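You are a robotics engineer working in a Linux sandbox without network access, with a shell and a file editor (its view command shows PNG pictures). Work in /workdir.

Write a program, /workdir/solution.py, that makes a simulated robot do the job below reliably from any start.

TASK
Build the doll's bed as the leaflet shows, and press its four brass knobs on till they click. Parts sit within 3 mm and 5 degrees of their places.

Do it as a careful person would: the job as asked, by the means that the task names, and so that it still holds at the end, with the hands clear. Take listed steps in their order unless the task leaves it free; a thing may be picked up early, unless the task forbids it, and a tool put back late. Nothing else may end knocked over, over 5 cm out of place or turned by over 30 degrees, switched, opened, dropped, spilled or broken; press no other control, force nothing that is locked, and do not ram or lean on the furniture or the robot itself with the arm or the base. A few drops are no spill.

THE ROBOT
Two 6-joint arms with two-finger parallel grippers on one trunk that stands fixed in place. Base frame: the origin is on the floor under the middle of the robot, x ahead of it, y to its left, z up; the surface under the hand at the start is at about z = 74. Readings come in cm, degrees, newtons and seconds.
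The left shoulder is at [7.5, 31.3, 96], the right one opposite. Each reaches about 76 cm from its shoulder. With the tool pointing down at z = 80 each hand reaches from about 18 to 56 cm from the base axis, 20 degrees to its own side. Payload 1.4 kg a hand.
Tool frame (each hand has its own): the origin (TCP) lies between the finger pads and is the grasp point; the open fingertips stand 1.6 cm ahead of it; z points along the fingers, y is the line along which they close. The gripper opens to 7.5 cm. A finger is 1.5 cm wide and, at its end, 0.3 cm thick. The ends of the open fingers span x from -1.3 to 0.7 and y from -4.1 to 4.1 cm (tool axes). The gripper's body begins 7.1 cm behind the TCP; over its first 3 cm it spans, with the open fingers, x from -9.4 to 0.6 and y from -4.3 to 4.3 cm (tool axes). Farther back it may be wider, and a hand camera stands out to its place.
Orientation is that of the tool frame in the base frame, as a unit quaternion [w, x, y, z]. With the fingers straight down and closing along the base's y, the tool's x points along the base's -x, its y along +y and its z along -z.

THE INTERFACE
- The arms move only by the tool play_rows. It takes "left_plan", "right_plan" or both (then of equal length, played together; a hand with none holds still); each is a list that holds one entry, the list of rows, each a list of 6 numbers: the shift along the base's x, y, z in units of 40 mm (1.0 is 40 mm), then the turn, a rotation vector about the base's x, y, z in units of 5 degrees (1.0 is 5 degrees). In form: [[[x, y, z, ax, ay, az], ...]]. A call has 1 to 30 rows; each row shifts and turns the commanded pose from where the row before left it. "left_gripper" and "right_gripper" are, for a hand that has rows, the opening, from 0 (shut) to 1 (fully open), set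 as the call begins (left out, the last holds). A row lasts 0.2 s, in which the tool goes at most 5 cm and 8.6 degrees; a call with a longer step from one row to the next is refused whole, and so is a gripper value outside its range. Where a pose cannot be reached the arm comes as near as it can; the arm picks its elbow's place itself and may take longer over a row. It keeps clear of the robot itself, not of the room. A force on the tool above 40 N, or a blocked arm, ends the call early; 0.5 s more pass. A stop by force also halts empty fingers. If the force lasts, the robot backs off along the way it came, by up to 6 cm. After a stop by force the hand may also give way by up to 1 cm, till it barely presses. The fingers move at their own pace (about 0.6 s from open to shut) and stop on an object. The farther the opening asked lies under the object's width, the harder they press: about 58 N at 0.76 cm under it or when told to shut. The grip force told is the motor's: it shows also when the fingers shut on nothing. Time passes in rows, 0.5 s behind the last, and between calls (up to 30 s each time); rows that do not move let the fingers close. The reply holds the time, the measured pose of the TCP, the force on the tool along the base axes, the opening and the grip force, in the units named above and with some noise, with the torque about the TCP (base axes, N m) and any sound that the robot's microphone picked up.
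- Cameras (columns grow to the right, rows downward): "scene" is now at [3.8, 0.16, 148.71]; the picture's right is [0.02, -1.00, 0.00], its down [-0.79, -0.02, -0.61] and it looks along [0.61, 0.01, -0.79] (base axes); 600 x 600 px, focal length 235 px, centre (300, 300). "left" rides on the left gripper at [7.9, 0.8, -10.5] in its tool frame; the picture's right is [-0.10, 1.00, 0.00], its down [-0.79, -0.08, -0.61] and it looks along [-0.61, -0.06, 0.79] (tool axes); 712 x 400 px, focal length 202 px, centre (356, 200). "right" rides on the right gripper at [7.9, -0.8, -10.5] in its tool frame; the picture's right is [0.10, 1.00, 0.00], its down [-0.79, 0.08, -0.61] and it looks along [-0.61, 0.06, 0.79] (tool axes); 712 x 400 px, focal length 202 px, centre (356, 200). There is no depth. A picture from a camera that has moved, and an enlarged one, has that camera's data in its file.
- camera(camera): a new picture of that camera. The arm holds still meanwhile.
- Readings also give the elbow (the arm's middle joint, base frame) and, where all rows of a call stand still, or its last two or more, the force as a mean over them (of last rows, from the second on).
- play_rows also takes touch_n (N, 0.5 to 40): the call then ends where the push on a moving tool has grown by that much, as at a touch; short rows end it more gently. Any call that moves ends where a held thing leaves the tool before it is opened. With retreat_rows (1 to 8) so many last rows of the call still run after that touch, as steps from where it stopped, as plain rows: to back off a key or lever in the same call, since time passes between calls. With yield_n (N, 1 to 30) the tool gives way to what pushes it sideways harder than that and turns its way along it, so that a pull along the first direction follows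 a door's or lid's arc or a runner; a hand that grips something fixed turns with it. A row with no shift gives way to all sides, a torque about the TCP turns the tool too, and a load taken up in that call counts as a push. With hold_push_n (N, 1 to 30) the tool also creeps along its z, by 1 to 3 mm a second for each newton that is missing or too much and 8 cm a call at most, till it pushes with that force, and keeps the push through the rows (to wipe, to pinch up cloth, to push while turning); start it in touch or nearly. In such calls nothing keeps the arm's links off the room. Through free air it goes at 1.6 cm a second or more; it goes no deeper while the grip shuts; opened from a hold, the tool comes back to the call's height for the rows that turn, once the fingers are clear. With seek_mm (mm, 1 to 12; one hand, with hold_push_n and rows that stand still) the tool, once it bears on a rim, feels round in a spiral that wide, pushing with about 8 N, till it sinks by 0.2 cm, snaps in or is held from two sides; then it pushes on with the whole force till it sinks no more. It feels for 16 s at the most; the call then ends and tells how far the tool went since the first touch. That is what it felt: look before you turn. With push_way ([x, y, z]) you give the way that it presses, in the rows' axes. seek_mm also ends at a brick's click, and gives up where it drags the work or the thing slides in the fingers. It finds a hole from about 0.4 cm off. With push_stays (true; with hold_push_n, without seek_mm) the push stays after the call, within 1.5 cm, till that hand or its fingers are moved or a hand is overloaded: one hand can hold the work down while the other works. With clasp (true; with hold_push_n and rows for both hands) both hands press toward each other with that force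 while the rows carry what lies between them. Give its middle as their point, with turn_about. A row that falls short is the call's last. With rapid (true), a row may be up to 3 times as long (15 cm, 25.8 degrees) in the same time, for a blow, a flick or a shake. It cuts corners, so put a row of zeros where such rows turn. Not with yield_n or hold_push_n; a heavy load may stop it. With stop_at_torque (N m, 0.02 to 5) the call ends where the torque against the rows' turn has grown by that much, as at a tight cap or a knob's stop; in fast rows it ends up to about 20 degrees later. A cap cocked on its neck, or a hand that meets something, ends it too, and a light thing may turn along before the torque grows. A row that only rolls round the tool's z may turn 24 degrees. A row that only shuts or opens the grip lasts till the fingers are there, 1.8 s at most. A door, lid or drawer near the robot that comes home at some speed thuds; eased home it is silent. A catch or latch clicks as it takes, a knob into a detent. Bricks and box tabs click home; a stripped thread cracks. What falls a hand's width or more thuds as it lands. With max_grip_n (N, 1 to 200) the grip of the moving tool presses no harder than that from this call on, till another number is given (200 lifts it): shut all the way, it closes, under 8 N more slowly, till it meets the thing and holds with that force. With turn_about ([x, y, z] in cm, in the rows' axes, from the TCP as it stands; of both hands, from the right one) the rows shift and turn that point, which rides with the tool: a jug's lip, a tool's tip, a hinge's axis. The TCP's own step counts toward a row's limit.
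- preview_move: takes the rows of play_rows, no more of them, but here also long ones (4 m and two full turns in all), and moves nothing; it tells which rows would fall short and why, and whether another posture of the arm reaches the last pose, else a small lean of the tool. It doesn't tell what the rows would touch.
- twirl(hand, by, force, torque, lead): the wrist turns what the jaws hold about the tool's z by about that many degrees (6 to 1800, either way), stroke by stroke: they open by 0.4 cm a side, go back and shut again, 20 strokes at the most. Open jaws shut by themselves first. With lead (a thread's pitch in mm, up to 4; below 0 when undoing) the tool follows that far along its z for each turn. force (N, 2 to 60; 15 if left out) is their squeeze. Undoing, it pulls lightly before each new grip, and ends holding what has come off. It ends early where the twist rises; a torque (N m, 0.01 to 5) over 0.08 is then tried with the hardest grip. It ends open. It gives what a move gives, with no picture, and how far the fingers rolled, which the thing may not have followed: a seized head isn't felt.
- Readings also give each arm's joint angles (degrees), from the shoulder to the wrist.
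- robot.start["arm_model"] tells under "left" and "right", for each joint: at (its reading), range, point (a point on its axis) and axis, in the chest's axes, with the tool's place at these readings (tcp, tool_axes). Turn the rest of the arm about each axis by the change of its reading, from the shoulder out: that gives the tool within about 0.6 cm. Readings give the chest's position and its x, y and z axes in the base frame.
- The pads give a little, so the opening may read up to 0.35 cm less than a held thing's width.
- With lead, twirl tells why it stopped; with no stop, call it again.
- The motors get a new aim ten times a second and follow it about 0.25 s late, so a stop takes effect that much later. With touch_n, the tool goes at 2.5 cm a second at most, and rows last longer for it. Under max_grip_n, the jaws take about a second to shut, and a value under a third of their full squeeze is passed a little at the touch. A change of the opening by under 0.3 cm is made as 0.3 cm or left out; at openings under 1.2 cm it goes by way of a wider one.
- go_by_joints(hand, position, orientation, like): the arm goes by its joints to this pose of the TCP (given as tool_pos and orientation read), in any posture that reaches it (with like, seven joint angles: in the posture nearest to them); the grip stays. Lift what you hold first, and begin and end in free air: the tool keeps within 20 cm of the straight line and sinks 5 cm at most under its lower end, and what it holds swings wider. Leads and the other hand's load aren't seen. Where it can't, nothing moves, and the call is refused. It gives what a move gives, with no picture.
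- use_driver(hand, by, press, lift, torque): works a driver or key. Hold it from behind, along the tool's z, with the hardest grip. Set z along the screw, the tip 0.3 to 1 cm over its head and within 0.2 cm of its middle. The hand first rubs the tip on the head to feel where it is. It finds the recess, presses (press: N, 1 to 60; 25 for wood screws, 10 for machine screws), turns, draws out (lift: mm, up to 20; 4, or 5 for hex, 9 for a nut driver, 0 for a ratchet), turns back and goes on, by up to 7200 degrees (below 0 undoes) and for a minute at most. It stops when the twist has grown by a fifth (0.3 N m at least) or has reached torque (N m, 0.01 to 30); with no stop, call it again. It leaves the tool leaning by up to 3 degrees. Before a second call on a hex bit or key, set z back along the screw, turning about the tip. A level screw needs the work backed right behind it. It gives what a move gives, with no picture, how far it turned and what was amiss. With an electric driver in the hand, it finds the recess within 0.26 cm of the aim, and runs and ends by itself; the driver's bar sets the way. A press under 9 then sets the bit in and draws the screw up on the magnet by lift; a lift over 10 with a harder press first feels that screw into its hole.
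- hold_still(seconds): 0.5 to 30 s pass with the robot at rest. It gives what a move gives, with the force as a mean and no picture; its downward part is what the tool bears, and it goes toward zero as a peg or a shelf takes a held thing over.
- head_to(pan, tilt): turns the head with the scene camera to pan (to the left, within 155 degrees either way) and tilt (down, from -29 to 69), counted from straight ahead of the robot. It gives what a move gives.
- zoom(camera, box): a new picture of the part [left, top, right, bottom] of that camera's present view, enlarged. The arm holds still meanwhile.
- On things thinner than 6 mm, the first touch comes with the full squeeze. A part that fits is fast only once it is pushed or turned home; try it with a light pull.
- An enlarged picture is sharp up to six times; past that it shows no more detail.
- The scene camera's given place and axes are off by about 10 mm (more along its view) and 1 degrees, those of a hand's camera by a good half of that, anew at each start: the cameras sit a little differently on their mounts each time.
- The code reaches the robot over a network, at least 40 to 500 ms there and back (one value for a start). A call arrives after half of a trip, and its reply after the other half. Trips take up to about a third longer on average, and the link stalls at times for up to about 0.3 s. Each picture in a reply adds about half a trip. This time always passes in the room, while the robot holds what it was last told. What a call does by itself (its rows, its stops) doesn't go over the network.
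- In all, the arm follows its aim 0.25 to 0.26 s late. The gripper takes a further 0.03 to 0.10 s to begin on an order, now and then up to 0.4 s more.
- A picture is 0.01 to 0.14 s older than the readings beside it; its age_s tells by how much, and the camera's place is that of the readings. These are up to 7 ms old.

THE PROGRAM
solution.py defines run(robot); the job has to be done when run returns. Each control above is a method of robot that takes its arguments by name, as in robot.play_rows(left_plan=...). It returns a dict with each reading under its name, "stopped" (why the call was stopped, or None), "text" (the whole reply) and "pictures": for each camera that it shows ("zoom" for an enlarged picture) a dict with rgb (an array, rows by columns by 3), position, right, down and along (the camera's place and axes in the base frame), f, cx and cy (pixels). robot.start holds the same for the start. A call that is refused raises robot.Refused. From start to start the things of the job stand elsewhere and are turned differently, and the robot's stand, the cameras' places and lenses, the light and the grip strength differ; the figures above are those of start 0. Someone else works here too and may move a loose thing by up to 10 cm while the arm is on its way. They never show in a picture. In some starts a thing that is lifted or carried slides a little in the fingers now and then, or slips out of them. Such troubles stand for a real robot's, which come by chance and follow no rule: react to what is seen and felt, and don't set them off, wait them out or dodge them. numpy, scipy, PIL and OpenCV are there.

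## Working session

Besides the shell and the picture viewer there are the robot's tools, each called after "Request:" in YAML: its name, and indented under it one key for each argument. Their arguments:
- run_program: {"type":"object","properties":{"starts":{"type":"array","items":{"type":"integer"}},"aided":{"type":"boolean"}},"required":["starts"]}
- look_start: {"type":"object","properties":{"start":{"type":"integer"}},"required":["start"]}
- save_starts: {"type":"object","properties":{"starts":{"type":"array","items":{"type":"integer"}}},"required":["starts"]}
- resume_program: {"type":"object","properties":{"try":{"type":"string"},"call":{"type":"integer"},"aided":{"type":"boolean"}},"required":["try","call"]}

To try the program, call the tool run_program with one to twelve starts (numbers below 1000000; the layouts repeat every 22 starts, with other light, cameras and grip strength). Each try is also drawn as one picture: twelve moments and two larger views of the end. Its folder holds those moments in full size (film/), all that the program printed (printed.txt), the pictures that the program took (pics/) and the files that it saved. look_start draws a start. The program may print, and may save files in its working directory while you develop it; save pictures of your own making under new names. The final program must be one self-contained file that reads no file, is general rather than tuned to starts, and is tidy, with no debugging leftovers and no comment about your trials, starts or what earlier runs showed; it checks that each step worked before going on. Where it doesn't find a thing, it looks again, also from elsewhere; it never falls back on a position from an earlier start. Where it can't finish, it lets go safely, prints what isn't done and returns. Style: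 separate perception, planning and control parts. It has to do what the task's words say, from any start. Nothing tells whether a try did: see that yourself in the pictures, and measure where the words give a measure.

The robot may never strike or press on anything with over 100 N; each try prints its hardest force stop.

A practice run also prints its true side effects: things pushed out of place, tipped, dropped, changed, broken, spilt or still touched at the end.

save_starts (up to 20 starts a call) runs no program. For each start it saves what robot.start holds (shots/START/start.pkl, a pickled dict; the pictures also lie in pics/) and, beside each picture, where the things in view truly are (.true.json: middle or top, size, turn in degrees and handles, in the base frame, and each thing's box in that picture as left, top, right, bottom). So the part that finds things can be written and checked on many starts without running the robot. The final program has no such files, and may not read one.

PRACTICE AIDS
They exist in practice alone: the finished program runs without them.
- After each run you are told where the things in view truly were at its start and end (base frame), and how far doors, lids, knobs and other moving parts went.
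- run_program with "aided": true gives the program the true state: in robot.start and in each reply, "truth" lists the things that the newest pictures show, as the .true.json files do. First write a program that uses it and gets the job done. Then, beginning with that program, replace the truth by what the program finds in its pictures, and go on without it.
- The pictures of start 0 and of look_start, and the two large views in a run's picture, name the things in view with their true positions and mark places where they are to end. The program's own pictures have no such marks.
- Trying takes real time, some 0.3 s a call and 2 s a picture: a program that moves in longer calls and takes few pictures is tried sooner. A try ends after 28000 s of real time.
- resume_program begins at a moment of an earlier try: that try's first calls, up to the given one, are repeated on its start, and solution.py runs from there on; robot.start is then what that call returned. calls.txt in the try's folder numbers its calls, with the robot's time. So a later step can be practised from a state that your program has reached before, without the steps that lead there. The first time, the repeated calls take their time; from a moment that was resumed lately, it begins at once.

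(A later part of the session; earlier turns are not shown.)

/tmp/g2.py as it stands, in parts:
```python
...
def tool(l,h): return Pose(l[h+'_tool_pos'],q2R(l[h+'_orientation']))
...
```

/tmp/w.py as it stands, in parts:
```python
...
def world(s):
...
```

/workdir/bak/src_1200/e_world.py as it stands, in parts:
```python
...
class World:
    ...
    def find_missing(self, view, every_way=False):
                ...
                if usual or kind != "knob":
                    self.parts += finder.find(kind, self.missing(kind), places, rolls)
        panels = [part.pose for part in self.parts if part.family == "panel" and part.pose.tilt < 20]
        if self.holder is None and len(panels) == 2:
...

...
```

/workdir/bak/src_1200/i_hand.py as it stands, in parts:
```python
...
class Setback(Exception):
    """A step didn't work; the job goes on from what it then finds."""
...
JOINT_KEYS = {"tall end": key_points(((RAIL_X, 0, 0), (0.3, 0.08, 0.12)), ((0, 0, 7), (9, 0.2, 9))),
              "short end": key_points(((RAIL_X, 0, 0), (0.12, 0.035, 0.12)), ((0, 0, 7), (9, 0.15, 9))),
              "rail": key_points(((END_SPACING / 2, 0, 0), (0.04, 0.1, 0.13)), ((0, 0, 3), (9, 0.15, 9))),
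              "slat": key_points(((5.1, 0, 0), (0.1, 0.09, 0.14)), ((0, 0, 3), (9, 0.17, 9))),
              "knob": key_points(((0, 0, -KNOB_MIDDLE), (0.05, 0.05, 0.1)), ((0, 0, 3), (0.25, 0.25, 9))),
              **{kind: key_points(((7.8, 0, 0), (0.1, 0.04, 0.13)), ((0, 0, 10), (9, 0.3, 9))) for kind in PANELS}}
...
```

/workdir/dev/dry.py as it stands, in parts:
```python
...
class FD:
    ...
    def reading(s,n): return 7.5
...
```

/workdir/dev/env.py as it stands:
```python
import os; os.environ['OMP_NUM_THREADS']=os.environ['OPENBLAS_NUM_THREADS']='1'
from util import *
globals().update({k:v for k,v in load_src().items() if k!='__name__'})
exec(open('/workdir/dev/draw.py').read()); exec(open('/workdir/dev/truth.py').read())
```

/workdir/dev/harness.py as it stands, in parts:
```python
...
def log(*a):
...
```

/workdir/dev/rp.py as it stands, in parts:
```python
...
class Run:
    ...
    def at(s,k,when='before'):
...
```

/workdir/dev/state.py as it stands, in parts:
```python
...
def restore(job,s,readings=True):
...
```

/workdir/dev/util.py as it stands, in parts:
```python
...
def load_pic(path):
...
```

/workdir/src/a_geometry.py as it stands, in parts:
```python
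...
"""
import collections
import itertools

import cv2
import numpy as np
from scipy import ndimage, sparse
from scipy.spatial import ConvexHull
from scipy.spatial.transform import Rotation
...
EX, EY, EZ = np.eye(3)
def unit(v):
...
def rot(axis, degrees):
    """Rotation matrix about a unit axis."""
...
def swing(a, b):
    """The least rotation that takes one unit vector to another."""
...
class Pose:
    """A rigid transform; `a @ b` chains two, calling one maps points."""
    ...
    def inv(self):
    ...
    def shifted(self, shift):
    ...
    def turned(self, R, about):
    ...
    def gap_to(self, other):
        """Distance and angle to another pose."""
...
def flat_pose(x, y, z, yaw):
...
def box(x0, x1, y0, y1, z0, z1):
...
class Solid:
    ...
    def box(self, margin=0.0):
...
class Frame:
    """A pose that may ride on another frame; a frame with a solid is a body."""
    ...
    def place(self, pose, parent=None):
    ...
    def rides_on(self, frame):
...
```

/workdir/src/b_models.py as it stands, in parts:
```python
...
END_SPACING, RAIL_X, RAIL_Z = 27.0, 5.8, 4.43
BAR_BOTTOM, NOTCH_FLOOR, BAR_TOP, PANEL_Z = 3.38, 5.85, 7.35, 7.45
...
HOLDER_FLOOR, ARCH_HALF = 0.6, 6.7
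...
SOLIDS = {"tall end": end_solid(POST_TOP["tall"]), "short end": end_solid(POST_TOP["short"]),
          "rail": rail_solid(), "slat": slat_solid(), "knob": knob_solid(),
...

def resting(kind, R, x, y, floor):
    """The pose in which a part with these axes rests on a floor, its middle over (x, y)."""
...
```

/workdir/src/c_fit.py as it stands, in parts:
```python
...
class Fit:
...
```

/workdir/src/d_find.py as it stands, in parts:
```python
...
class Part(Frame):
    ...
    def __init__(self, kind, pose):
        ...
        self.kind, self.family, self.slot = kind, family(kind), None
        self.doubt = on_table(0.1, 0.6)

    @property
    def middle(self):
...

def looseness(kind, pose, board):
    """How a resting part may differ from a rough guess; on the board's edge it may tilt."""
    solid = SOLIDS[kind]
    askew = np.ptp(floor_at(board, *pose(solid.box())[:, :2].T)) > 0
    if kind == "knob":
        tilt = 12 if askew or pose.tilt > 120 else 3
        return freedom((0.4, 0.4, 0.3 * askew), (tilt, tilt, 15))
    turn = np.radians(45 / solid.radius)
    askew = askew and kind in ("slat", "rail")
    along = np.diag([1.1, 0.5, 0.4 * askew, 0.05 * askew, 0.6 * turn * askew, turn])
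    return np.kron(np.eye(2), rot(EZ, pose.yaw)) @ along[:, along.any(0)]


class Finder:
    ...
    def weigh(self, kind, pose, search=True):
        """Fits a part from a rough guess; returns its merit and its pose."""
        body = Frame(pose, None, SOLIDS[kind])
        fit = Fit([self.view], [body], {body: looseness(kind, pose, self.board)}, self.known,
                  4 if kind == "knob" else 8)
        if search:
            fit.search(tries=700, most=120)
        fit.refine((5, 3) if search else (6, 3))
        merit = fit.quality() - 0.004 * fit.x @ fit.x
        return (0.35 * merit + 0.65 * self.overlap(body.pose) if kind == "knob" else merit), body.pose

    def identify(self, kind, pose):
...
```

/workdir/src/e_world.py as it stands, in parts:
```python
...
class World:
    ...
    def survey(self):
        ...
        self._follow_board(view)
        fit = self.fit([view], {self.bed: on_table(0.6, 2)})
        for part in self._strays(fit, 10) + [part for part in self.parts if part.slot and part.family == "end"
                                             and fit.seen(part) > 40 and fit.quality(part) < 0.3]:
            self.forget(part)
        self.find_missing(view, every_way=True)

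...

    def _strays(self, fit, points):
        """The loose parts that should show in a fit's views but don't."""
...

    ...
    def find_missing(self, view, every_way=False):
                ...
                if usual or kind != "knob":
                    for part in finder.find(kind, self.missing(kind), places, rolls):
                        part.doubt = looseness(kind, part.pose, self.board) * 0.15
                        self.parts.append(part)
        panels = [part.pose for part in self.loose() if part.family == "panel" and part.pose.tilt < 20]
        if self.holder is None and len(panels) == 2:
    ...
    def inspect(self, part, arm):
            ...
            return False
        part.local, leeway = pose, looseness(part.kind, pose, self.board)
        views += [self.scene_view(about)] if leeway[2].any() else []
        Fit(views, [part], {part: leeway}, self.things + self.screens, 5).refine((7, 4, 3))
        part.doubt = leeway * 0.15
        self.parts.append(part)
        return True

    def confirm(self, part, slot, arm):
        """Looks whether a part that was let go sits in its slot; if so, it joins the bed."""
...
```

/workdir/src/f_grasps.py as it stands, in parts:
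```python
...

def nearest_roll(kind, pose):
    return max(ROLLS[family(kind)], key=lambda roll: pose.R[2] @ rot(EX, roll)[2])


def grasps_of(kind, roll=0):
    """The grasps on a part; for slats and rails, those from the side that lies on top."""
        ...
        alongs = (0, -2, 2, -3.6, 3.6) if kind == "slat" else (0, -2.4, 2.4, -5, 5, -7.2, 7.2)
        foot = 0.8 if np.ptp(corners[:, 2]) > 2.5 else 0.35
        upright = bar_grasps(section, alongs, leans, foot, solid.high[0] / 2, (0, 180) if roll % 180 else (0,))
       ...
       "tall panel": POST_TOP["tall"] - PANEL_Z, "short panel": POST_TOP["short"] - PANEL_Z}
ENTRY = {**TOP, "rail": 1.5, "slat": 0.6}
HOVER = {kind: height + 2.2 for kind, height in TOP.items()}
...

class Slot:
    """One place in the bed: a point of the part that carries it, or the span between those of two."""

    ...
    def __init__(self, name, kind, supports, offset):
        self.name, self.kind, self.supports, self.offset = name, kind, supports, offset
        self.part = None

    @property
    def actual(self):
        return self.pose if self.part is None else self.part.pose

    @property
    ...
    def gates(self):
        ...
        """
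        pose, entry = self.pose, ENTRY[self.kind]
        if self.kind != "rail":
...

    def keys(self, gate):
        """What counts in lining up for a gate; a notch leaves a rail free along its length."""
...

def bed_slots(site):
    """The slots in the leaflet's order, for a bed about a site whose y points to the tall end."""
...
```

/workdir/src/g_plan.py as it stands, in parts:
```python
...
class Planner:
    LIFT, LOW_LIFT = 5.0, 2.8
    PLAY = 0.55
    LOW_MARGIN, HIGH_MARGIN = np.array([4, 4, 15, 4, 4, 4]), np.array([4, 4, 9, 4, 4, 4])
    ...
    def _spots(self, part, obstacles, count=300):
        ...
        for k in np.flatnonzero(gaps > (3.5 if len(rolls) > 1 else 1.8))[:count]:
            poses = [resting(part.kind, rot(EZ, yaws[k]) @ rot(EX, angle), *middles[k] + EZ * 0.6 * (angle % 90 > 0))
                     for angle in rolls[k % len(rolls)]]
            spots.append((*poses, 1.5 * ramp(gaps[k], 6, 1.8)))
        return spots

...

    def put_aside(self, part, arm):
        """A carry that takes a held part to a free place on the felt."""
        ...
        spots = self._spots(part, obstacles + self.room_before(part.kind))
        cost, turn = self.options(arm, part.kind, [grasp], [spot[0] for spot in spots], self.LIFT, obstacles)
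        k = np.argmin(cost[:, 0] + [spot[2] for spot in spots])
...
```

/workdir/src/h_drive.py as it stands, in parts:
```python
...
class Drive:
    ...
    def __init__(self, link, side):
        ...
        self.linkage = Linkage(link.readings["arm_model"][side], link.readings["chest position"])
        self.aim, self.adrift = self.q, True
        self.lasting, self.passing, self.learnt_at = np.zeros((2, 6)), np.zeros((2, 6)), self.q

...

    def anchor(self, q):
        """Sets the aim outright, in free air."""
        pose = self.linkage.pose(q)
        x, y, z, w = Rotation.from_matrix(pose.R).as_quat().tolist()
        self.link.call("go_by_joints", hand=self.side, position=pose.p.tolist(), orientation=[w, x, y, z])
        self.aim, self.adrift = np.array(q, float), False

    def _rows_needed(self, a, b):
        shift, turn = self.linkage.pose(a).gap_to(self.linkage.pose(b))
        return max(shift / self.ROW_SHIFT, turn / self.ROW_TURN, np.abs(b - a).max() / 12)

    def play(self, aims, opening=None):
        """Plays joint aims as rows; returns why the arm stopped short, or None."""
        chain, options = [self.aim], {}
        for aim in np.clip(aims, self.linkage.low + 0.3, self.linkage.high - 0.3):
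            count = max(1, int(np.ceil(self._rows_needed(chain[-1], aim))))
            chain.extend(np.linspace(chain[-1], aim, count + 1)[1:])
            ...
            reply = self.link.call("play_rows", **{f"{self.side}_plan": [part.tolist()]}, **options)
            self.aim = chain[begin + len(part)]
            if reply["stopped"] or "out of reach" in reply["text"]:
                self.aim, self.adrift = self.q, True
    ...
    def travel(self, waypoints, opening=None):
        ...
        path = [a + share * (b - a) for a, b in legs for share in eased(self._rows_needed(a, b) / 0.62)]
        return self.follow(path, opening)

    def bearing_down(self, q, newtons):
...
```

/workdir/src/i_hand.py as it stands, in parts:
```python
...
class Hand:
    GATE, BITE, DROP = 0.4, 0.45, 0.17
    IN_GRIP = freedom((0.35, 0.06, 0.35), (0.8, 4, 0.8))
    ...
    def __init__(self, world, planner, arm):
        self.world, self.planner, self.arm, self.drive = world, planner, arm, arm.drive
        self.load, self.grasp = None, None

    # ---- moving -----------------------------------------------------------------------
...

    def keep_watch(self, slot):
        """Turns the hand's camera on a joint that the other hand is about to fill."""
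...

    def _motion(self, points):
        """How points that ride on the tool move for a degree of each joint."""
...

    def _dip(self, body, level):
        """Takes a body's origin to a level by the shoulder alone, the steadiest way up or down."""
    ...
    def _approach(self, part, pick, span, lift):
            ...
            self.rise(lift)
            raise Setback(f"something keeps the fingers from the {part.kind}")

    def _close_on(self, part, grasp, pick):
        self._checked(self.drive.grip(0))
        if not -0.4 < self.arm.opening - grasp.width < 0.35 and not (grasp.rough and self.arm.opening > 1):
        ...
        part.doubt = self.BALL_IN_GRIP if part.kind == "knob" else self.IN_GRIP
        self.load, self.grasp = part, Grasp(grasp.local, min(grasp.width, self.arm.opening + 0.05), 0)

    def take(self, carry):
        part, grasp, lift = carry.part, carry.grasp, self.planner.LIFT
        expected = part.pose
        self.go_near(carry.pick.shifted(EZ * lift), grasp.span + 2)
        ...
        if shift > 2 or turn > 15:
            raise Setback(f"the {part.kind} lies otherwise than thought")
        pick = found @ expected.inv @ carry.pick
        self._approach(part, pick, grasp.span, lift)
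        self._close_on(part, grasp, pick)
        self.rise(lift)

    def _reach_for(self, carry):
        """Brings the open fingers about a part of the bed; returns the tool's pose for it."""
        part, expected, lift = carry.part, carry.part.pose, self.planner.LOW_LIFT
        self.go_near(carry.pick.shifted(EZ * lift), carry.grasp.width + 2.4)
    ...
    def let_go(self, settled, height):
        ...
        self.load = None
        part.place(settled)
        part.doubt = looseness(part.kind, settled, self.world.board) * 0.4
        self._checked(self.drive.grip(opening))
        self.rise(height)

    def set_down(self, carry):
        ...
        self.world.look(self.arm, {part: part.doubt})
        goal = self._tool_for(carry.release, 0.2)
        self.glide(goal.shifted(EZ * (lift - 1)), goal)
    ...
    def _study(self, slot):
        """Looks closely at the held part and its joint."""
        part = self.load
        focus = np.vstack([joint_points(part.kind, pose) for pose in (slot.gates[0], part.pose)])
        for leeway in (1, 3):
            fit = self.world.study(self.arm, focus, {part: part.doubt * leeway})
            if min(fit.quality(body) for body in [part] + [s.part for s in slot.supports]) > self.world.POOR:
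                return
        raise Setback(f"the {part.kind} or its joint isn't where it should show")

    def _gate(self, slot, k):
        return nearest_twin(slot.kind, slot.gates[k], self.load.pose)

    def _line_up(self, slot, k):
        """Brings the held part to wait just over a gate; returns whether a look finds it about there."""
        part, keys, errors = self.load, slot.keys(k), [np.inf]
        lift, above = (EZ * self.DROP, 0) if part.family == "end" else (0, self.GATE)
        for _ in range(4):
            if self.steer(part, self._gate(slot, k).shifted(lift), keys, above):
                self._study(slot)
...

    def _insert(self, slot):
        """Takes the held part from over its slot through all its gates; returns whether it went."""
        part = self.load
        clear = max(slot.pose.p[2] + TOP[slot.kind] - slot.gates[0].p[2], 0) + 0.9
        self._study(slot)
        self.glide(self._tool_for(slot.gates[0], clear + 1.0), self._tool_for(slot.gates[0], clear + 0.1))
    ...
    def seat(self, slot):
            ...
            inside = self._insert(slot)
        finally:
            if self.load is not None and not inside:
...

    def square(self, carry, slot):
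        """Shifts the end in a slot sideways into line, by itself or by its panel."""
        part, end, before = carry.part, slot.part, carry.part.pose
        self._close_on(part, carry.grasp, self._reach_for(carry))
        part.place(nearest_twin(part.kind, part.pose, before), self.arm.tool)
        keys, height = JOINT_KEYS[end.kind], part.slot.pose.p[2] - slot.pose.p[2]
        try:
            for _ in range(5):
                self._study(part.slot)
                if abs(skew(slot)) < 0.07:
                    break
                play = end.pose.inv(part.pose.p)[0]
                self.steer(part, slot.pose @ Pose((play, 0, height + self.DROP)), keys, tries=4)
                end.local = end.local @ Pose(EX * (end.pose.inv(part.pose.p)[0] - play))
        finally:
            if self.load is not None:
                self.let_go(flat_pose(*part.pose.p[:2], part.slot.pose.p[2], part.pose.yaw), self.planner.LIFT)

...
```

```bash
cd /workdir; cp -r src bak/src_1840; python - <<'E'
import re
def sub(f,a,b,n=1):
    s=open(f).read(); assert s.count(a)>=1,(f,a); assert n!=1 or s.count(a)==1,(f,a,s.count(a)); open(f,'w').write(s.replace(a,b))
A,M,D,W,G,P,R,H,J=[f'src/{n}.py' for n in 'a_geometry b_models d_find e_world f_grasps g_plan h_drive i_hand j_job'.split()]
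sub(A,"from scipy import ndimage, sparse\n","from scipy import ndimage, optimize, sparse\n")
nr='''def nearest_roll(kind, pose):
    return max(ROLLS[family(kind)], key=lambda roll: pose.R[2] @ rot(EX, roll)[2])


'''
sub(G,nr,"")
sub(M,"def resting(kind, R, x, y, floor):",nr+"def resting(kind, R, x, y, floor):")
sub(D,'''def looseness(kind, pose, board):
    """How a resting part may differ from a rough guess; on the board's edge it may tilt."""
    solid = SOLIDS[kind]
    askew = np.ptp(floor_at(board, *pose(solid.box())[:, :2].T)) > 0
    if kind == "knob":
        tilt = 12 if askew or pose.tilt > 120 else 3
        return freedom((0.4, 0.4, 0.3 * askew), (tilt, tilt, 15))
    turn = np.radians(45 / solid.radius)
    askew = askew and kind in ("slat", "rail")
    along = np.diag([1.1, 0.5, 0.4 * askew, 0.05 * askew, 0.6 * turn * askew, turn])
    return np.kron(np.eye(2), rot(EZ, pose.yaw)) @ along[:, along.any(0)]
''','''def on_edge(kind, pose, board):
    """Whether a part lies across the board's edge, where it may tilt."""
    return kind in ("slat", "rail", "knob") and np.ptp(floor_at(board, *pose(SOLIDS[kind].box())[:, :2].T)) > 0


def bedded(kind, pose, board):
    """The pose near this one in which a slat or rail lies lowest on the board's edge and the table."""
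    solid = SOLIDS[kind]
    level = resting(kind, rot(EZ, pose.yaw) @ rot(EX, nearest_roll(kind, pose)), *pose(solid.centre)[:2], 0)
    points, middle = level(solid.points[::5]), level(solid.centre)
    rows, sunk = np.c_[points[:, :2] - middle[:2], np.ones(len(points))], floor_at(board, *points[:, :2].T) - points[:, 2]
    *slope, rise = optimize.linprog(EZ, -rows, -sunk, bounds=[(-0.4, 0.4), (-0.4, 0.4), (None, None)]).x
    return level.turned(swing(EZ, unit(EZ - (*slope, 0))), middle).shifted(EZ * rise)


def looseness(kind, pose, tilting=False):
    """How a resting part may differ from a rough guess."""
    if kind == "knob":
        tilt = 12 if tilting or pose.tilt > 120 else 3
        return freedom((0.4, 0.4, 0.3 * tilting), (tilt, tilt, 15))
    turn = np.radians(45 / SOLIDS[kind].radius)
    along = np.diag([1.1, 0.5, 0.4 * tilting, 0.05 * tilting, 0.6 * turn * tilting, turn])
    return np.kron(np.eye(2), rot(EZ, pose.yaw)) @ along[:, along.any(0)]
''')
sub(D,'''        body = Frame(pose, None, SOLIDS[kind])
        fit = Fit([self.view], [body], {body: looseness(kind, pose, self.board)}, self.known,
                  4 if kind == "knob" else 8)
        if search:
            fit.search(tries=700, most=120)
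        fit.refine((5, 3) if search else (6, 3))
        merit = fit.quality() - 0.004 * fit.x @ fit.x
        return (0.35 * merit + 0.65 * self.overlap(body.pose) if kind == "knob" else merit), body.pose
''','''        body, tilting = Frame(pose, None, SOLIDS[kind]), on_edge(kind, pose, self.board)
        fit = Fit([self.view], [body], {body: looseness(kind, pose, tilting)}, self.known, 4 if kind == "knob" else 8)
        if search:
            fit.search(tries=700, most=120)
        fit.refine((5, 3) if search else (6, 3))
        merit, pose = fit.quality() - 0.004 * fit.x @ fit.x, body.pose
        if kind == "knob":
            return 0.35 * merit + 0.65 * self.overlap(pose), pose
        if tilting and merit > 0.5:
            body.local = bedded(kind, pose, self.board)
            fit = Fit([self.view], [body], {body: looseness(kind, pose)}, self.known, 8).refine((8, 5, 3))
            pose = body.pose if fit.quality() > merit - 0.12 else pose
        return merit, pose
''')
# world
sub(W,"part.doubt = looseness(kind, part.pose, self.board) * 0.15","part.doubt = looseness(kind, part.pose) * 0.15")
sub(W,'''        part.local, leeway = pose, looseness(part.kind, pose, self.board)
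        views += [self.scene_view(about)] if leeway[2].any() else []
        Fit(views, [part], {part: leeway}, self.things + self.screens, 5).refine((7, 4, 3))
        part.doubt = leeway * 0.15
''','''        part.local, tilting = pose, on_edge(part.kind, pose, self.board)
        views += [self.scene_view(about)] if tilting else []
        Fit(views, [part], {part: looseness(part.kind, pose, tilting)}, self.things + self.screens, 5).refine((7, 4, 3))
        part.doubt = looseness(part.kind, pose) * 0.15
''')
sub(W,'''        fit = self.fit([view], {self.bed: on_table(0.6, 2)})
        for part in self._strays(fit, 10) + [part for part in self.parts if part.slot and part.family == "end"
                                             and fit.seen(part) > 40 and fit.quality(part) < 0.3]:
            self.forget(part)
''','''        for end in [part for part in self.parts if part.slot and part.family == "end"]:
            self._follow_end(end, view)
        for part in self._strays(self.fit([view], {self.bed: on_table(0.1, 0.3)}), 10):
            self.forget(part)
''')
sub(W,'''    def _strays(self, fit, points):''','''    def _follow_end(self, end, view):
        """Looks for an end of the bed ever farther from where it stood; if it is gone, forgets it."""
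        bodies = [part for part in self.parts if part.rides_on(end)]
        for shift, turn in ((0.03, 0.1), (0.4, 1.5), (1.5, 5), (4, 12)):
            fit = Fit([view], bodies, {end: on_table(shift, turn)}, self.things + self.screens)
            fit.search()
            if fit.refine().quality(end) > 0.6 or fit.seen(end) < 40:
                return
            fit.undo()
        if Fit([view], [end], {end: end.doubt}, self.things + self.screens).refine().quality() < 0.3:
            self.forget(end)

    def _strays(self, fit, points):''')
s=open(W).read(); i=s.index("    def confirm(self")
s=s[:i]+'''    def check_grip(self, part, arm):
        """Looks how a part lies in the fingers, if need be all along its length; returns how far off it is."""
        view, planned = self.hand_view(arm), part.local
        best = (self.fit([view], {part: part.doubt}).quality(part) + 0.1, part.local)
        for along in np.arange(-0.9, 0.91, 0.12) * part.solid.high[0] if best[0] < 0.76 else ():
            part.local = planned @ Pose(EX * along)
            fit = Fit([view], [part], {part: part.doubt * 2}, self.things + self.screens)
            fit.search(tries=900)
            best = max(best, (fit.refine().quality(), part.local), key=first)
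        part.local = best[1]
        return planned.gap_to(part.local)[0]

    def confirm(self, part, slot, arm):
        """Looks whether a part that was let go sits in its slot; if so, it joins the bed."""
        on_end = part.family in ("panel", "knob")
        part.place(part.pose, slot.supports[0].part if on_end else self.bed)
        part.slot = slot.part = None
        tilt = 6 if part.kind == "knob" else np.degrees(0.7 / part.solid.radius)
        leeway = on_table(0.3, 2) if part.family == "end" else freedom((0.15, 0.15, 0.5), (tilt, tilt, tilt / 3))
        fit = self.study(arm, part.corners(), {part: leeway})
        if not slot.holds(part.pose) and part.family != "end":
            rivals = []
            for pose, bonus in ((part.pose, 0), (nearest_twin(part.kind, slot.pose, part.pose), 0.03)):
                part.place(pose, part.parent)
                rival = Fit(fit.views, [part], {part: leeway * 0.15}, self.things + self.screens).refine((4, 3))
                rivals.append((rival.quality() + bonus, part.local))
            part.local = max(rivals, key=first)[1]
        if fit.quality(part) < 0.4 or not slot.holds(part.pose):
            part.place(part.pose)
            part.doubt = looseness(part.kind, part.pose) * 0.15
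            return False
        part.place(nearest_twin(part.kind, part.pose, slot.pose), part.parent)
        part.slot, slot.part = slot, part
        part.doubt = on_table(0.1, 0.35) if part.family == "end" else freedom(0.06, np.degrees(0.05 / part.solid.radius))
        return True
'''
open(W,'w').write(s)
E
grep -n "looseness" src/*.py dev/*.py | grep -v "^src/d_find"; grep -n "CONFIRM False" runs/01[34]_*/log.txt | cut -c1-200
```

```text
src/e_world.py:189:                        part.doubt = looseness(kind, part.pose) * 0.15
src/e_world.py:263:        Fit(views, [part], {part: looseness(part.kind, pose, tilting)}, self.things + self.screens, 5).refine((7, 4, 3))
src/e_world.py:264:        part.doubt = looseness(part.kind, pose) * 0.15
src/e_world.py:297:            part.doubt = looseness(part.kind, part.pose) * 0.15
src/i_hand.py:221:        part.doubt = looseness(part.kind, settled, self.world.board) * 0.4
runs/014_start11/log.txt:1042:1035 1177.4   CONFIRM False tall panel (42.52,13.99,81.93 y0.9 t2.1) slot (42.45,13.99,82.35 y-0.8 t0.0) T[41.8, 14.1, 87.9] y-90.0 t0 d[-0.91  0.19  0.43]
runs/014_start19/log.txt:535: 535  547.4   CONFIRM False far rail (52.53,0.18,80.11 y87.3 t2.7) slot (52.52,0.15,79.33 y87.3 t0.0) T[52.0, -0.1, 81.7] y88.0 t3 d[-0.56 -0.22  0.1 ]
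runs/014_start24/log.txt:928: 868 1242.0   CONFIRM False slat 2 (45.28,-13.11,81.50 y-0.2 t11.9) slot (45.10,-13.40,81.25 y-1.0 t0.0) T[46.0, -13.3, 82.4] y1.0 t12 d[ 0.73 -0.03  0.17]
runs/014_start31/log.txt:1073: 992 1305.0  CONFIRM False short panel (46.54,-11.80,83.08 y-1.3 t3.8) slot (47.34,-11.83,82.35 y-1.4 t0.0) T[46.5, -11.9, 85.4] y-91.0 t0 d[-0.24 -0.07 -0.71]
runs/014_start4/log.txt:432: 418  471.3   CONFIRM False near rail (36.19,-12.12,80.01 y-89.6 t2.8) slot (36.24,-12.18,79.33 y90.4 t0.0) T[35.5, -12.0, 81.6] y-90.0 t3 d[-0.7  0.2  0.1]
```

```bash
cd /workdir; python - <<'E'
W='src/e_world.py'; s=open(W).read(); i=s.index("        bodies = [part for part in self.parts if part.rides_on(end)]"); j=s.index("    def _strays")
s=s[:i]+'''        bodies, screens = [part for part in self.parts if part.rides_on(end)], self.things + self.screens
        as_known = Fit([view], bodies, {end: end.doubt}, screens).refine()
        as_known.undo()
        if as_known.seen(end) < 40 or as_known.quality(end) > 0.6:
            return
        for shift, turn in ((0.4, 1.5), (1.5, 5), (4, 12)):
            fit = Fit([view], bodies, {end: on_table(shift, turn)}, screens)
            fit.search()
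            if fit.refine().quality(end) > 0.6:
                return
            fit.undo()
        if as_known.quality(end) < 0.3:
            self.forget(end)

'''+s[j:]
open(W,'w').write(s)
E
cat > /tmp/a.py <<'E'
import sys,re; sys.path.insert(0,'/workdir/dev')
from rp import *
np.set_printoptions(precision=2,suppress=True,linewidth=200)
oq=Fit.refine
for run in ('014_start11','014_start19','014_start24','014_start31','014_start4'):
    L=open(f'/workdir/runs/{run}/log.txt').read().split('\n'); i=[k for k,l in enumerate(L) if 'CONFIRM False' in l][0]
    k=int([re.search(r'FIT#(\d+)',l)[1] for l in L[:i] if 'FIT#' in l][-1]); name=re.search(r'False (.*?) \(',L[i])[1]
    r=Run(run); V,arm,S=r.at(k); W=r.W; part=[p for p in S if p is not W.bed][0]; slot=[s for s in r.job.planner.slots if s.name==name][0]
    W.study=lambda a,f,s: W.fit(V,{W.bed:on_table(.2,.6),**s})
    def rf(s,*a):
        oq(s,*a); print('   q',round(s.quality(part),2),s.seen(part),part.pose.p-slot.pose.p,round(part.pose.tilt,1)); return s
    Fit.refine=rf
    print(run,name,W.confirm(part,slot,arm))
E
python /tmp/a.py
```

```text
   q 0.54 117 [ 0.07  0.   -0.42] 2.1
   q 0.53 116 [ 0.07  0.01 -0.42] 2.1
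   q 0.89 253 [ 0.   -0.02  0.1 ] 0.4
014_start11 tall panel True
   q 0.83 1025 [0.01 0.03 0.78] 2.7
   q 0.82 1039 [ 0.01 -0.02  0.77] 2.6
   q 0.51 993 [-0.04 -0.13  0.03] 1.3
014_start19 far rail False
   q 0.87 170 [0.18 0.28 0.24] 11.9
   q 0.87 184 [0.18 0.29 0.31] 12.0
   q 0.66 130 [-0.01  0.02 -0.02] 1.5
014_start24 slat 2 False
   q 0.89 209 [-0.8   0.03  0.73] 3.8
   q 0.9 208 [-0.79  0.04  0.72] 3.6
   q 0.93 195 [0.   0.02 0.02] 0.6
014_start31 short panel True
   q 0.89 792 [-0.05  0.05  0.68] 2.8
   q 0.88 791 [-0.05  0.05  0.68] 2.8
   q 0.58 810 [-0.07 -0.02  0.17] 0.7
014_start4 near rail False
```

```bash
cd /workdir; sed -i 's/part.pose), 0.03)):/part.pose), 0.08)):/' src/e_world.py; ls runs/014_start31/pics | sed -n '1,12p'; grep -n "SURVEY" -A1 runs/014_start31/log.txt | cut -c1-150 | head -20; grep -n "def load_pic" -A8 dev/env.py
```

```text
000_left.json
000_left.png
000_right.json
000_right.png
000_scene.json
000_scene.png
006_scene.json
006_scene.png
007_zoom.json
007_zoom.png
008_zoom.json
008_zoom.png
824: 778 1018.8  SURVEY
825- 782 1018.8   FIT#132 v1 q0.89 | bed 0.12,0.3 | T(47.56,15.22,74.90 y-0.5 t0.0) S[-0.09  0.01] 0.1  0.3s
--
1103:1019 1346.3  SURVEY
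1104-1023 1346.3   FIT#169 v1 q0.63 | bed 2.21,2.3 | T(47.06,18.05,74.90 y-3.4 t0.0) S[ 0.98 -0.63] 1.5 POOR ['tall end(47.06,18.05,74.90 y-3.4 t0.0)q
--
1122:1035 1513.3  SURVEY
1123-1039 1513.3   FIT#175 v1 q0.65 | bed 0.42,1.0 POOR ['slat(46.64,-7.87,81.21 y-2.5 t0.5)q0.38/76', 'tall panel(47.30,14.83,82.29 y-1.6 t0.8)q0.22/
--
1127:1041 1528.4  SURVEY
1128-1045 1528.4   FIT#177 v1 q0.83 | bed 2.10,0.7  0.2s
--
1141:1055 1678.6  SURVEY
1142-1059 1678.6   FIT#182 v1 q0.85 | bed 2.09,0.7  0.2s
--
1146:1061 1690.8  SURVEY
1147-1065 1690.8   FIT#184 v1 q0.84 | bed 2.11,0.7  0.2s
--
1160:1075 1844.7  SURVEY
1161-1079 1844.7   FIT#189 v1 q0.85 | bed 2.08,0.7  0.3s
```

```bash
cd /workdir; cat > dev/resurvey.py <<'E'
import sys,re; sys.path.insert(0,'/workdir/dev')
from rp import *
np.set_printoptions(precision=2,suppress=True,linewidth=200)
for run in sys.argv[1:]:
    r=Run(run); W=r.W; L=open(r.d+'/log.txt').read().split('\n'); num=lambda f:int(os.path.basename(f).split('_')[0])
    for i,l in enumerate(L):
        if 'SURVEY' not in l: continue
        m=[re.search(r'^ *(\d+).*FIT#(\d+)',x) for x in L[i:] if 'FIT#' in x]
        if not m: continue
        n,k=int(m[0][1]),int(m[0][2]); restore(r.job,r.fits[k]['before'])
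        fs=[f for f in r.files if num(f)<=n+1][-4:]; assert 'scene' in fs[0],fs
        view=mosaic([load_pic(f) for f in fs],W.scene); out=[]
        for end in [p for p in W.parts if p.slot and p.family=='end']:
            a=end.pose; f=Fit([view],[p for p in W.parts if p.rides_on(end)],{end:end.doubt},W.things+W.screens).refine(); f.undo()
            W._follow_end(end,view); out.append(f'q{f.quality(end):.2f}/{f.seen(end)} {end in W.parts} {np.round(a.gap_to(end.pose),1)}')
        f=W.fit([view],{W.bed:on_table(.1,.3)})
        print(run,n,*out,'min q',np.sort([f.quality(p) for p in W.parts if f.seen(p)>10])[:3])
E
python dev/resurvey.py 014_start31 014_start19 014_start7 014_start11 014_start5 2>&1 | cut -c1-150 | awk 'NR<=4 || NR>7'
```

```text
Traceback (most recent call last):
  File "/workdir/dev/resurvey.py", line 11, in <module>
    fs=[f for f in r.files if num(f)<=n+1][-4:]; assert 'scene' in fs[0],fs
                                                        ^^^^^^^^^^^^^^^^
```

```bash
cd /workdir; ls runs/014_start31/pics | grep png | sort -n | awk -F_ '$1>775 && $1<790' | tr '\n' ' '; sed -i 's/fs=\[f for f in r.files if num(f)<=n+1\]\[-4:\]; assert .*/j=max(j for j,f in enumerate(r.files) if num(f)<=n+2 and "scene" in f); fs=r.files[j:j+4]/' dev/resurvey.py; python dev/resurvey.py 014_start31 014_start19 014_start7 014_start11 014_start5 2>&1 | cut -c1-150 | awk 'NR<=3 || NR>7'
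```

```text
777_right.png 778_zoom.png 779_zoom.png 780_zoom.png 787_right.png 788_zoom.png 789_zoom.png 014_start31 782 q0.21/303 False [0. 0.] q0.08/278 True [ 6.2 14.7] min q [0.02 0.03 0.04]
014_start31 1023 q0.37/240 True [0.8 0.7] q0.59/267 True [0.5 2.3] min q [0.28 0.35 0.41]
014_start31 1039 min q [0.2  0.43 0.47]
014_start31 1085 min q [0.15 0.2  0.26]
014_start19 166 q0.19/359 False [0. 0.] q0.11/242 False [0. 0.] min q [0.05 0.07 0.52]
014_start19 541 q0.82/365 True [0. 0.] q0.57/351 True [0.8 0.1] min q [0.17 0.26 0.35]
014_start19 1203 q0.82/383 True [0. 0.] q0.42/353 True [1.3 0.5] min q [0.08 0.42 0.47]
014_start19 1605 q0.59/368 True [0.5 2.4] q0.47/360 True [0.8 1.5] min q [0.43 0.48 0.7 ]
014_start19 1868 q0.87/374 True [0. 0.] q0.52/348 True [0.9 0. ] min q [0.43 0.43 0.8 ]
014_start7 53 min q [0.04 0.38 0.48]
014_start7 68 min q [0.17 0.44 0.48]
014_start7 460 q0.10/361 False [0. 0.] q0.28/353 True [7.9 0.8] min q [0.15 0.3  0.37]
014_start7 469 q0.09/354 False [0. 0.] q0.28/346 True [8.2 1. ] min q [0.11 0.14 0.26]
014_start7 604 q0.83/353 True [0. 0.] q0.85/352 True [0. 0.] min q [0.05 0.68 0.69]
014_start7 1235 q0.81/295 True [0. 0.] q0.55/283 True [0.6 0.9] min q [0.05 0.09 0.13]
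014_start7 1446 q0.83/183 True [0. 0.] q0.81/226 True [0. 0.] min q [0.31 0.34 0.48]
014_start7 1468 q0.84/181 True [0. 0.] q0.80/227 True [0. 0.] min q [0.23 0.38 0.47]
014_start7 1490 q0.83/182 True [0. 0.] q0.81/226 True [0. 0.] min q [0.32 0.38 0.48]
014_start11 1041 q0.07/302 False [0. 0.] q0.07/327 False [0. 0.] min q [0.03 0.03 0.04]
014_start11 1273 q0.86/251 True [0. 0.] q0.83/287 True [0. 0.] min q [0.37 0.55 0.6 ]
014_start5 477 q0.07/418 False [0. 0.] q0.26/399 False [0. 0.] min q [0.05 0.06 0.14]
014_start5 805 q0.74/405 True [0. 0.] q0.83/391 True [0. 0.] min q [0.47 0.67 0.82]
014_start5 1376 q0.83/413 True [0. 0.] q0.83/388 True [0. 0.] min q [0.22 0.66 0.74]
014_start5 2241 q0.44/371 True [1.3 0.6] q0.46/333 True [1.5 1.1] min q [0.16 0.17 0.32]
```

```bash
cd /workdir; sed -i 's/j=max(j for j,f in enumerate(r.files) if num(f)<=n+2 and "scene" in f); fs/last=max([v[1] for q,x in r.fits.items() if q<k for v in x["views"] if v[1] is not None]+[lastj]); j=lastj=min(j for j,f in enumerate(r.files) if j>last and "scene" in f); fs/; s/r=Run(run); W=r.W;/lastj=0; r=Run(run); W=r.W;/' dev/resurvey.py; python dev/resurvey.py 014_start31 014_start19 014_start7 014_start11 014_start5 2>&1 | cut -c1-150 | awk 'NR<=3 || NR>7'
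```

```text
014_start31 782 q0.84/300 True [0. 0.] q0.83/281 True [0. 0.] min q [0.75 0.79 0.82]
014_start31 1023 q0.18/241 True [2.7 0.3] q0.27/266 True [2.9 3.4] min q [0.49 0.71 0.73]
014_start31 1039 min q [0.17 0.21 0.25]
014_start31 1085 min q [0.16 0.2  0.27]
014_start19 166 q0.83/360 True [0. 0.] q0.84/237 True [0. 0.] min q [0.53 0.66 0.76]
014_start19 541 q0.84/372 True [0. 0.] q0.85/354 True [0. 0.] min q [0.24 0.4  0.57]
014_start19 1203 q0.86/382 True [0. 0.] q0.84/348 True [0. 0.] min q [0.43 0.54 0.55]
014_start19 1605 q0.87/381 True [0. 0.] q0.83/361 True [0. 0.] min q [0.46 0.46 0.7 ]
014_start19 1868 q0.86/371 True [0. 0.] q0.85/363 True [0. 0.] min q [0.42 0.44 0.81]
014_start7 53 min q [0.4  0.59 0.73]
014_start7 68 min q [0.4  0.68 0.7 ]
014_start7 460 q0.83/358 True [0. 0.] q0.85/348 True [0. 0.] min q [0.28 0.32 0.72]
014_start7 469 q0.83/354 True [0. 0.] q0.86/352 True [0. 0.] min q [0.66 0.79 0.82]
014_start7 604 q0.83/353 True [0. 0.] q0.86/361 True [0. 0.] min q [0.71 0.73 0.82]
014_start7 1235 q0.80/296 True [0. 0.] q0.81/290 True [0. 0.] min q [0.75 0.78 0.78]
014_start7 1446 q0.83/182 True [0. 0.] q0.80/230 True [0. 0.] min q [0.74 0.79 0.8 ]
014_start7 1468 q0.82/180 True [0. 0.] q0.81/230 True [0. 0.] min q [0.72 0.78 0.79]
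014_start7 1490 q0.82/182 True [0. 0.] q0.80/232 True [0. 0.] min q [0.71 0.78 0.79]
014_start11 1041 q0.83/299 True [0. 0.] q0.84/330 True [0. 0.] min q [0.35 0.41 0.48]
014_start11 1273 q0.85/248 True [0. 0.] q0.85/281 True [0. 0.] min q [0.52 0.73 0.78]
014_start5 477 q0.84/430 True [0. 0.] q0.84/396 True [0. 0.] min q [0.36 0.39 0.82]
014_start5 805 q0.83/412 True [0. 0.] q0.55/387 True [0.9 1.7] min q [0.46 0.65 0.81]
014_start5 1376 q0.84/422 True [0. 0.] q0.83/383 True [0. 0.] min q [0.23 0.62 0.75]
014_start5 2241 q0.84/358 True [0. 0.] q0.84/339 True [0. 0.] min q [0.29 0.6  0.67]
```

```bash
cd /workdir; sed -i 's/as_known.quality(end) > 0.6/as_known.quality(end) > 0.7/; s/fit.refine().quality(end) > 0.6/fit.refine().quality(end) > 0.7/' src/e_world.py; sed -i "s/print(run,n,\*out,'min q'.*/print(run[4:],n,[f'{p.kind}{\"*\" if p.slot else \"\"} {p.pose.p[:].round(1)} t{p.pose.tilt:.0f} q{f.quality(p):.2f}\/{f.seen(p)}' for p in W.parts if f.seen(p)>10 and f.quality(p)<.6])/" dev/resurvey.py; python dev/resurvey.py 014_start19 014_start7 014_start11 014_start5 014_start8 014_start10 2>&1 | cut -c1-250
```

```text
start19 166 ['slat [35.9 45.5 74.4] t6 q0.53/47']
start19 541 ['slat [67.2 36.4 74.3] t7 q0.40/57', 'slat [35.8 45.  74.3] t6 q0.57/83', 'knob [ 38.2 -33.9  76. ] t91 q0.24/112']
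start19 1203 ['slat [67.1 36.1 73.9] t10 q0.54/48', 'slat [35.4 45.  74.3] t10 q0.55/88', 'knob [ 41.6 -21.5  76. ] t99 q0.43/109']
start19 1605 ['slat [67.4 36.1 73.9] t12 q0.46/49', 'knob [ 42.4 -20.9  76. ] t117 q0.46/102']
start19 1868 ['slat [67.8 36.1 73.9] t11 q0.42/52', 'knob [ 42.6 -21.   76. ] t121 q0.44/104']
start7 53 ['knob [ 29.7 -43.5  75.1] t85 q0.40/35', 'knob [ 37.3 -14.3  76. ] t89 q0.59/107']
start7 68 ['knob [ 29.8 -43.3  75.1] t85 q0.40/41']
start7 460 ['knob [ 29.8 -43.3  75.1] t87 q0.32/73', 'slat [42.1 36.2 74.9] t0 q0.28/32']
start7 469 []
start7 604 []
start7 1235 []
start7 1446 []
start7 1468 []
start7 1490 []
start11 1041 ['knob [ 34.2 -30.3  76. ] t79 q0.35/97', 'knob [33.  39.5 76. ] t108 q0.48/114', 'knob [ 32.7 -21.2  76. ] t83 q0.41/112']
start11 1273 ['knob [33.6 40.  76. ] t97 q0.52/111']
start5 477 ['knob [ 34.3 -21.6  76. ] t95 q0.39/107', 'knob [32.9 45.1 76. ] t82 q0.36/75']
start5 805 ['knob [ 34.3 -21.9  76. ] t96 q0.46/107']
start5 1376 ['knob [ 35.4 -20.8  76. ] t109 q0.23/111']
start5 2241 ['slat [63.7 59.5 74.8] t1 q0.29/66']
start8 477 ['knob [37.7 11.5 76. ] t90 q0.45/95']
start8 712 []
start10 102 []
start10 117 []
start10 125 []
start10 341 []
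start10 671 ['knob [ 40.9 -51.   76. ] t98 q0.43/95', 'knob [ 34.5 -49.8  76. ] t81 q0.45/100', 'slat [40.8 16.7 75.9] t90 q0.20/98']
start10 692 ['knob [ 40.8 -51.2  76. ] t100 q0.47/95', 'knob [ 34.5 -49.8  76. ] t81 q0.43/98']
start10 714 ['knob [ 40.8 -51.2  76. ] t101 q0.49/95', 'knob [ 34.7 -49.7  76. ] t82 q0.45/94']
```

```bash
cd /workdir; cat > dev/ed.py <<'E'
def sub(f,a,b,n=1):
    s=open(f).read(); assert s.count(a)>=1,(f,a); assert n!=1 or s.count(a)==1,(f,a,s.count(a)); open(f,'w').write(s.replace(a,b))
def between(f,a,b,new):
    s=open(f).read(); assert s.count(a)==1,(f,a,s.count(a)); i=s.index(a); j=s.index(b,i) if b else len(s); open(f,'w').write(s[:i]+new+s[j:])
A,M,B,F,D,W,G,P,R,H,J=[f'/workdir/src/{n}.py' for n in 'a_geometry b_models b_robot c_fit d_find e_world f_grasps g_plan h_drive i_hand j_job'.split()]
E
python - <<'E'
import sys; sys.path.insert(0,'/workdir/dev')
from ed import *
sub(D,'''        self.doubt = on_table(0.1, 0.6)

''','''        self.set_loose(pose)

    def set_loose(self, pose, leeway=1.0):
        """Takes the part as lying by itself at a pose."""
        self.place(pose)
        self.doubt = on_table(0.12, 7 / self.solid.radius) * leeway

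''')
sub(W,'''                    for part in finder.find(kind, self.missing(kind), places, rolls):
                        part.doubt = looseness(kind, part.pose) * 0.15
                        self.parts.append(part)
''','''                    self.parts += finder.find(kind, self.missing(kind), places, rolls)
''')
sub(W,"        part.doubt = looseness(part.kind, pose) * 0.15\n","        part.set_loose(part.pose)\n")
sub(W,'''            part.place(part.pose)
            part.doubt = looseness(part.kind, part.pose) * 0.15
''','''            part.set_loose(part.pose)
''')
# grasps / slots
sub(G,"foot = 0.8 if np.ptp(corners[:, 2]) > 2.5 else 0.35","foot = 0.8 if np.ptp(corners[:, 2]) > 1.8 else 0.35")
sub(G,'"rail": 1.5, "slat": 0.6}','"rail": NOTCH_FLOOR - RAIL_Z, "slat": 0.6}')
sub(G,'''        self.part = None

    @property
    def actual''','''        self.part = None
        self.top, self.entry = TOP[kind], ENTRY[kind]
        self.misses = collections.defaultdict(list)

    @property
    def actual''')
between(G,'''        pose, entry = self.pose, ENTRY[self.kind]''','''    def keys(self''','''        pose = self.pose
        if self.kind != "rail":
            return [pose.shifted(EZ * self.entry)]
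        spare, half = (Pose.gap_to(*self.bearings)[0] - END_SPACING) / 2, self.STAGGER / 2
        slope = rot(EY, -np.degrees(self.STAGGER / END_SPACING))
        return [pose @ Pose((along, 0, height), slope) for along, height in (
            (-spare, self.top + half), (-spare, self.top - half),
            (best_guess(self.misses[2]) - spare, self.entry + half),
            (best_guess(self.misses[3]) + spare, self.entry - half))]

    def note_miss(self, gate, pose):
        """Remembers how far along it a part stood when it didn't pass a gate."""
        self.misses[gate].append(self.gates[gate].inv(pose.p)[0] + best_guess(self.misses[gate]))

''')
sub(G,'''class Slot:
''','''def best_guess(misses):
    """The offset at which a tight joint most likely takes a part, given those at which it didn't."""
    offsets = np.arange(-25, 26) / 100
    passing = ramp(np.abs(offsets[:, None] - np.r_[offsets, misses]), 0.11, 0.04)
    belief = np.exp(-np.abs(offsets) / 0.12) * np.prod(1 - 0.8 * passing[:, len(offsets):], 1)
    return offsets[np.argmax(belief @ passing[:, :len(offsets)])]


class Slot:
''')
sub(G,'''def bed_slots(site):''','''def holder_slot(kind, pose):
    """The place in the holder from which a panel was taken."""
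    slot = Slot("holder", kind, [], flat_pose(*pose.p, pose.yaw))
    slot.top = slot.entry = SOLIDS["holder"].high[2] - HOLDER_FLOOR
    return slot


def bed_slots(site):''')
# planner
sub(P,'''            poses = [resting(part.kind, rot(EZ, yaws[k]) @ rot(EX, angle), *middles[k] + EZ * 0.6 * (angle % 90 > 0))
                     for angle in rolls[k % len(rolls)]]
            spots.append((*poses, 1.5 * ramp(gaps[k], 6, 1.8)))
''','''            angles = rolls[k % len(rolls)]
            release, after = (resting(part.kind, rot(EZ, yaws[k]) @ rot(EX, angle), *middles[k]) for angle in angles)
            spots.append((release.shifted(EZ * self.FALL * (1 + (angles[0] != angles[1]))), after,
                          1.5 * ramp(gaps[k], 6, 1.8)))
''')
sub(P,"    LIFT, LOW_LIFT = 5.0, 2.8\n","    LIFT, LOW_LIFT, FALL = 5.0, 2.8, 0.2\n")
between(P,"    def put_aside(self","        cost, turn = self.options(arm, part.kind, [grasp]",'''    def put_aside(self, part, arm, origin):
        """A carry that takes a held part back to where it lay, or to a free place on the felt."""
        grasp, obstacles = Grasp(part.local.inv, arm.opening, 0), self.obstacles(part)
        spots = [(origin.shifted(EZ * self.FALL), origin, 1.5)]
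        spots += self._spots(part, obstacles + self.room_before(part.kind))
''')
# drive
between(R,"    def anchor(self, q):","    def _rows_needed",'''    def anchor(self, q):
        """Sets the aim outright, in free air; where the robot refuses that, it stays as it was."""
        pose = self.linkage.pose(q)
        x, y, z, w = Rotation.from_matrix(pose.R).as_quat().tolist()
        self.plays = 0
        with contextlib.suppress(Setback):
            self.link.call("go_by_joints", hand=self.side, position=pose.p.tolist(), orientation=[w, x, y, z],
                           like=[float(angle) for angle in self.reading("joint angles")])
            self.aim, self.adrift = np.array(q, float), False

    def refresh(self):
        """Rids the aim of the small errors that rows add up to."""
        if self.plays > 15:
            self.anchor(self.idle(self.q))

''')
sub(A,"import collections\n","import collections\nimport contextlib\n")
sub(R,"        self.aim, self.adrift = self.q, True\n        self.lasting","        self.aim, self.adrift, self.plays = self.q, True, 0\n        self.lasting")
sub(R,"            self.aim = chain[begin + len(part)]\n","            self.aim, self.plays = chain[begin + len(part)], self.plays + 1\n")
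sub(R,"        return self.follow(path, opening)\n","""        stopped = self.follow(path, opening)
        if not stopped:
            self.refresh()
        return stopped
""")
# hand
sub(H,"GATE, BITE, DROP = 0.4, 0.45, 0.17","GATE, BITES, DROP = 0.4, (0.45, 0.62), 0.3")
sub(H,"        self.load, self.grasp = None, None\n","        self.load, self.grasp, self.origin = None, None, None\n")
between(H,"    def keep_watch(self","    def _motion(self",'''    def face(self, slot):
        """Turns the hand's camera on a joint from the side; returns whether it could."""
        q = self.planner.lookout(self.arm, slot)
        route = q is not None and self.planner.route(self.arm, q, FULL_OPENING)
        if route:
            self._checked(self.drive.travel(route, FULL_OPENING))
        return bool(route)

''')
sub(H,'''    def _dip(self, body, level):''','''    def _drag(self, shift):
        """Shifts the tool against friction: its aim runs on till it has followed."""
        q, start, way, lead = self.arm.q, self.arm.tool.pose, unit(shift), 0.0
        step = self._joints_for(start.shifted(way)) - q
        ready = np.select([step > 0.4, step < -0.4], list(q + self.drive.leads(q)), self.drive.idle(q))
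        for _ in range(14):
            left = (start.p + shift - self.arm.tool.pose.p) @ way
            if left < 0.05:
                break
            lead += min(left, 0.2)
            self._checked(self.drive.play([ready + lead * step] * 2))
        self._checked(self.drive.play([self.drive.idle(self.arm.q)]))

    def _dip(self, body, level):''')
sub(H,'''            raise Setback(f"something keeps the fingers from the {part.kind}")
''','''            raise Setback(f"something keeps the fingers from the {part.kind}")
        if board and self.arm.tool.pose.p[2] > pick.p[2] + 0.15:
            self._dip(self.arm.tool, self.arm.tool.pose.p[2] + 0.2)
''')
sub(H,"        self.load, self.grasp = part, Grasp(grasp.local, min(grasp.width, self.arm.opening + 0.05), 0)\n",
"        self.load, self.origin = part, part.pose\n        self.grasp = Grasp(grasp.local, min(grasp.width, self.arm.opening + 0.05), 0)\n")
sub(H,'''    def take(self, carry):
''','''    def take(self, carry):
        """Picks a part up; returns False if a close look finds it lying otherwise than planned for."""
''')
sub(H,'''            raise Setback(f"the {part.kind} lies otherwise than thought")
''','''            return False
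''')
sub(H,'''        self._close_on(part, grasp, pick)
        self.rise(lift)
''','''        self._close_on(part, grasp, pick)
        self.rise(lift)
        if part.kind != "knob" and self.world.check_grip(part, self.arm) > 1.8:
            raise Setback(f"the {part.kind} is held too far from where it should be")
        return True
''')
sub(H,'''        part.place(settled)
        part.doubt = looseness(part.kind, settled, self.world.board) * 0.4
        self._checked(self.drive.grip(opening))
''','''        part.set_loose(settled, 2.5)
        self._checked(self.drive.grip(opening))
        if abs(tool.R[2, 1]) > 0.4:  # the lower finger would take the part up again
            self.glide(tool.shifted(-1.6 * tool.R[:, 2]))
''')
sub(H,"goal = self._tool_for(carry.release, 0.2)","goal = self._tool_for(carry.release)")
between(H,'''        part = self.load
        self._dip(part, slot.gates[k].p[2] - self.BITE)''','''    def _insert(self''','''        part = self.load
        for bite in self.BITES:
            self._dip(part, slot.gates[k].p[2] - bite)
            self._study(slot)
            gate = self._gate(slot, k)
            off = (joint_points(part.kind, part.pose) - joint_points(part.kind, gate)) @ gate.R
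            if off[:, 2].max() < -0.22 and np.abs(off[:, :2]).max() < 0.45:
                return True
            if off[:, 2].max() > -0.08:
                break
        slot.note_miss(k, part.pose)
        self._dip(part, gate.p[2] + self.GATE)
        self._study(slot)
        return False

''')
sub(H,"clear = max(slot.pose.p[2] + TOP[slot.kind] - slot.gates[0].p[2], 0) + 0.9\n","clear = max(slot.pose.p[2] + slot.top - slot.gates[0].p[2], 0) + 0.9\n        self.drive.refresh()\n")
sub(H,'''            for _ in range(4):
                if not self._line_up(slot, k):''','''            for _ in range(4 + k):
                if not self._line_up(slot, k):''')
between(H,"    def square(self","        finally:",'''    def square(self, carry, slot):
        """Shifts the end in a slot sideways into line: lifts it there, or drags it by its panel."""
        part, end, before = carry.part, slot.part, carry.part.pose
        self._close_on(part, carry.grasp, self._reach_for(carry))
        part.place(nearest_twin(part.kind, part.pose, before), self.arm.tool)
        try:
            for _ in range(5):
                self._study(part.slot)
                if abs(skew(slot)) < 0.06:
                    break
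                if part is end:
                    self.steer(end, slot.pose.shifted(EZ * self.DROP), JOINT_KEYS[end.kind], tries=4)
                else:
                    play = end.pose.inv(part.pose.p)[0]
                    self._drag(-skew(slot) * slot.pose.R[:, 0])
                    end.local = end.local @ Pose(EX * (end.pose.inv(part.pose.p)[0] - play))
''')
E
grep -n "HOVER\|TOP\[" src/i_hand.py src/j_job.py
```

```text
src/i_hand.py:319:        self.rise(max(slot.pose.p[2] + HOVER[part.kind] - part.pose.p[2], 0.5))
src/j_job.py:75:            hand.bring(carry, HOVER[slot.kind])
```

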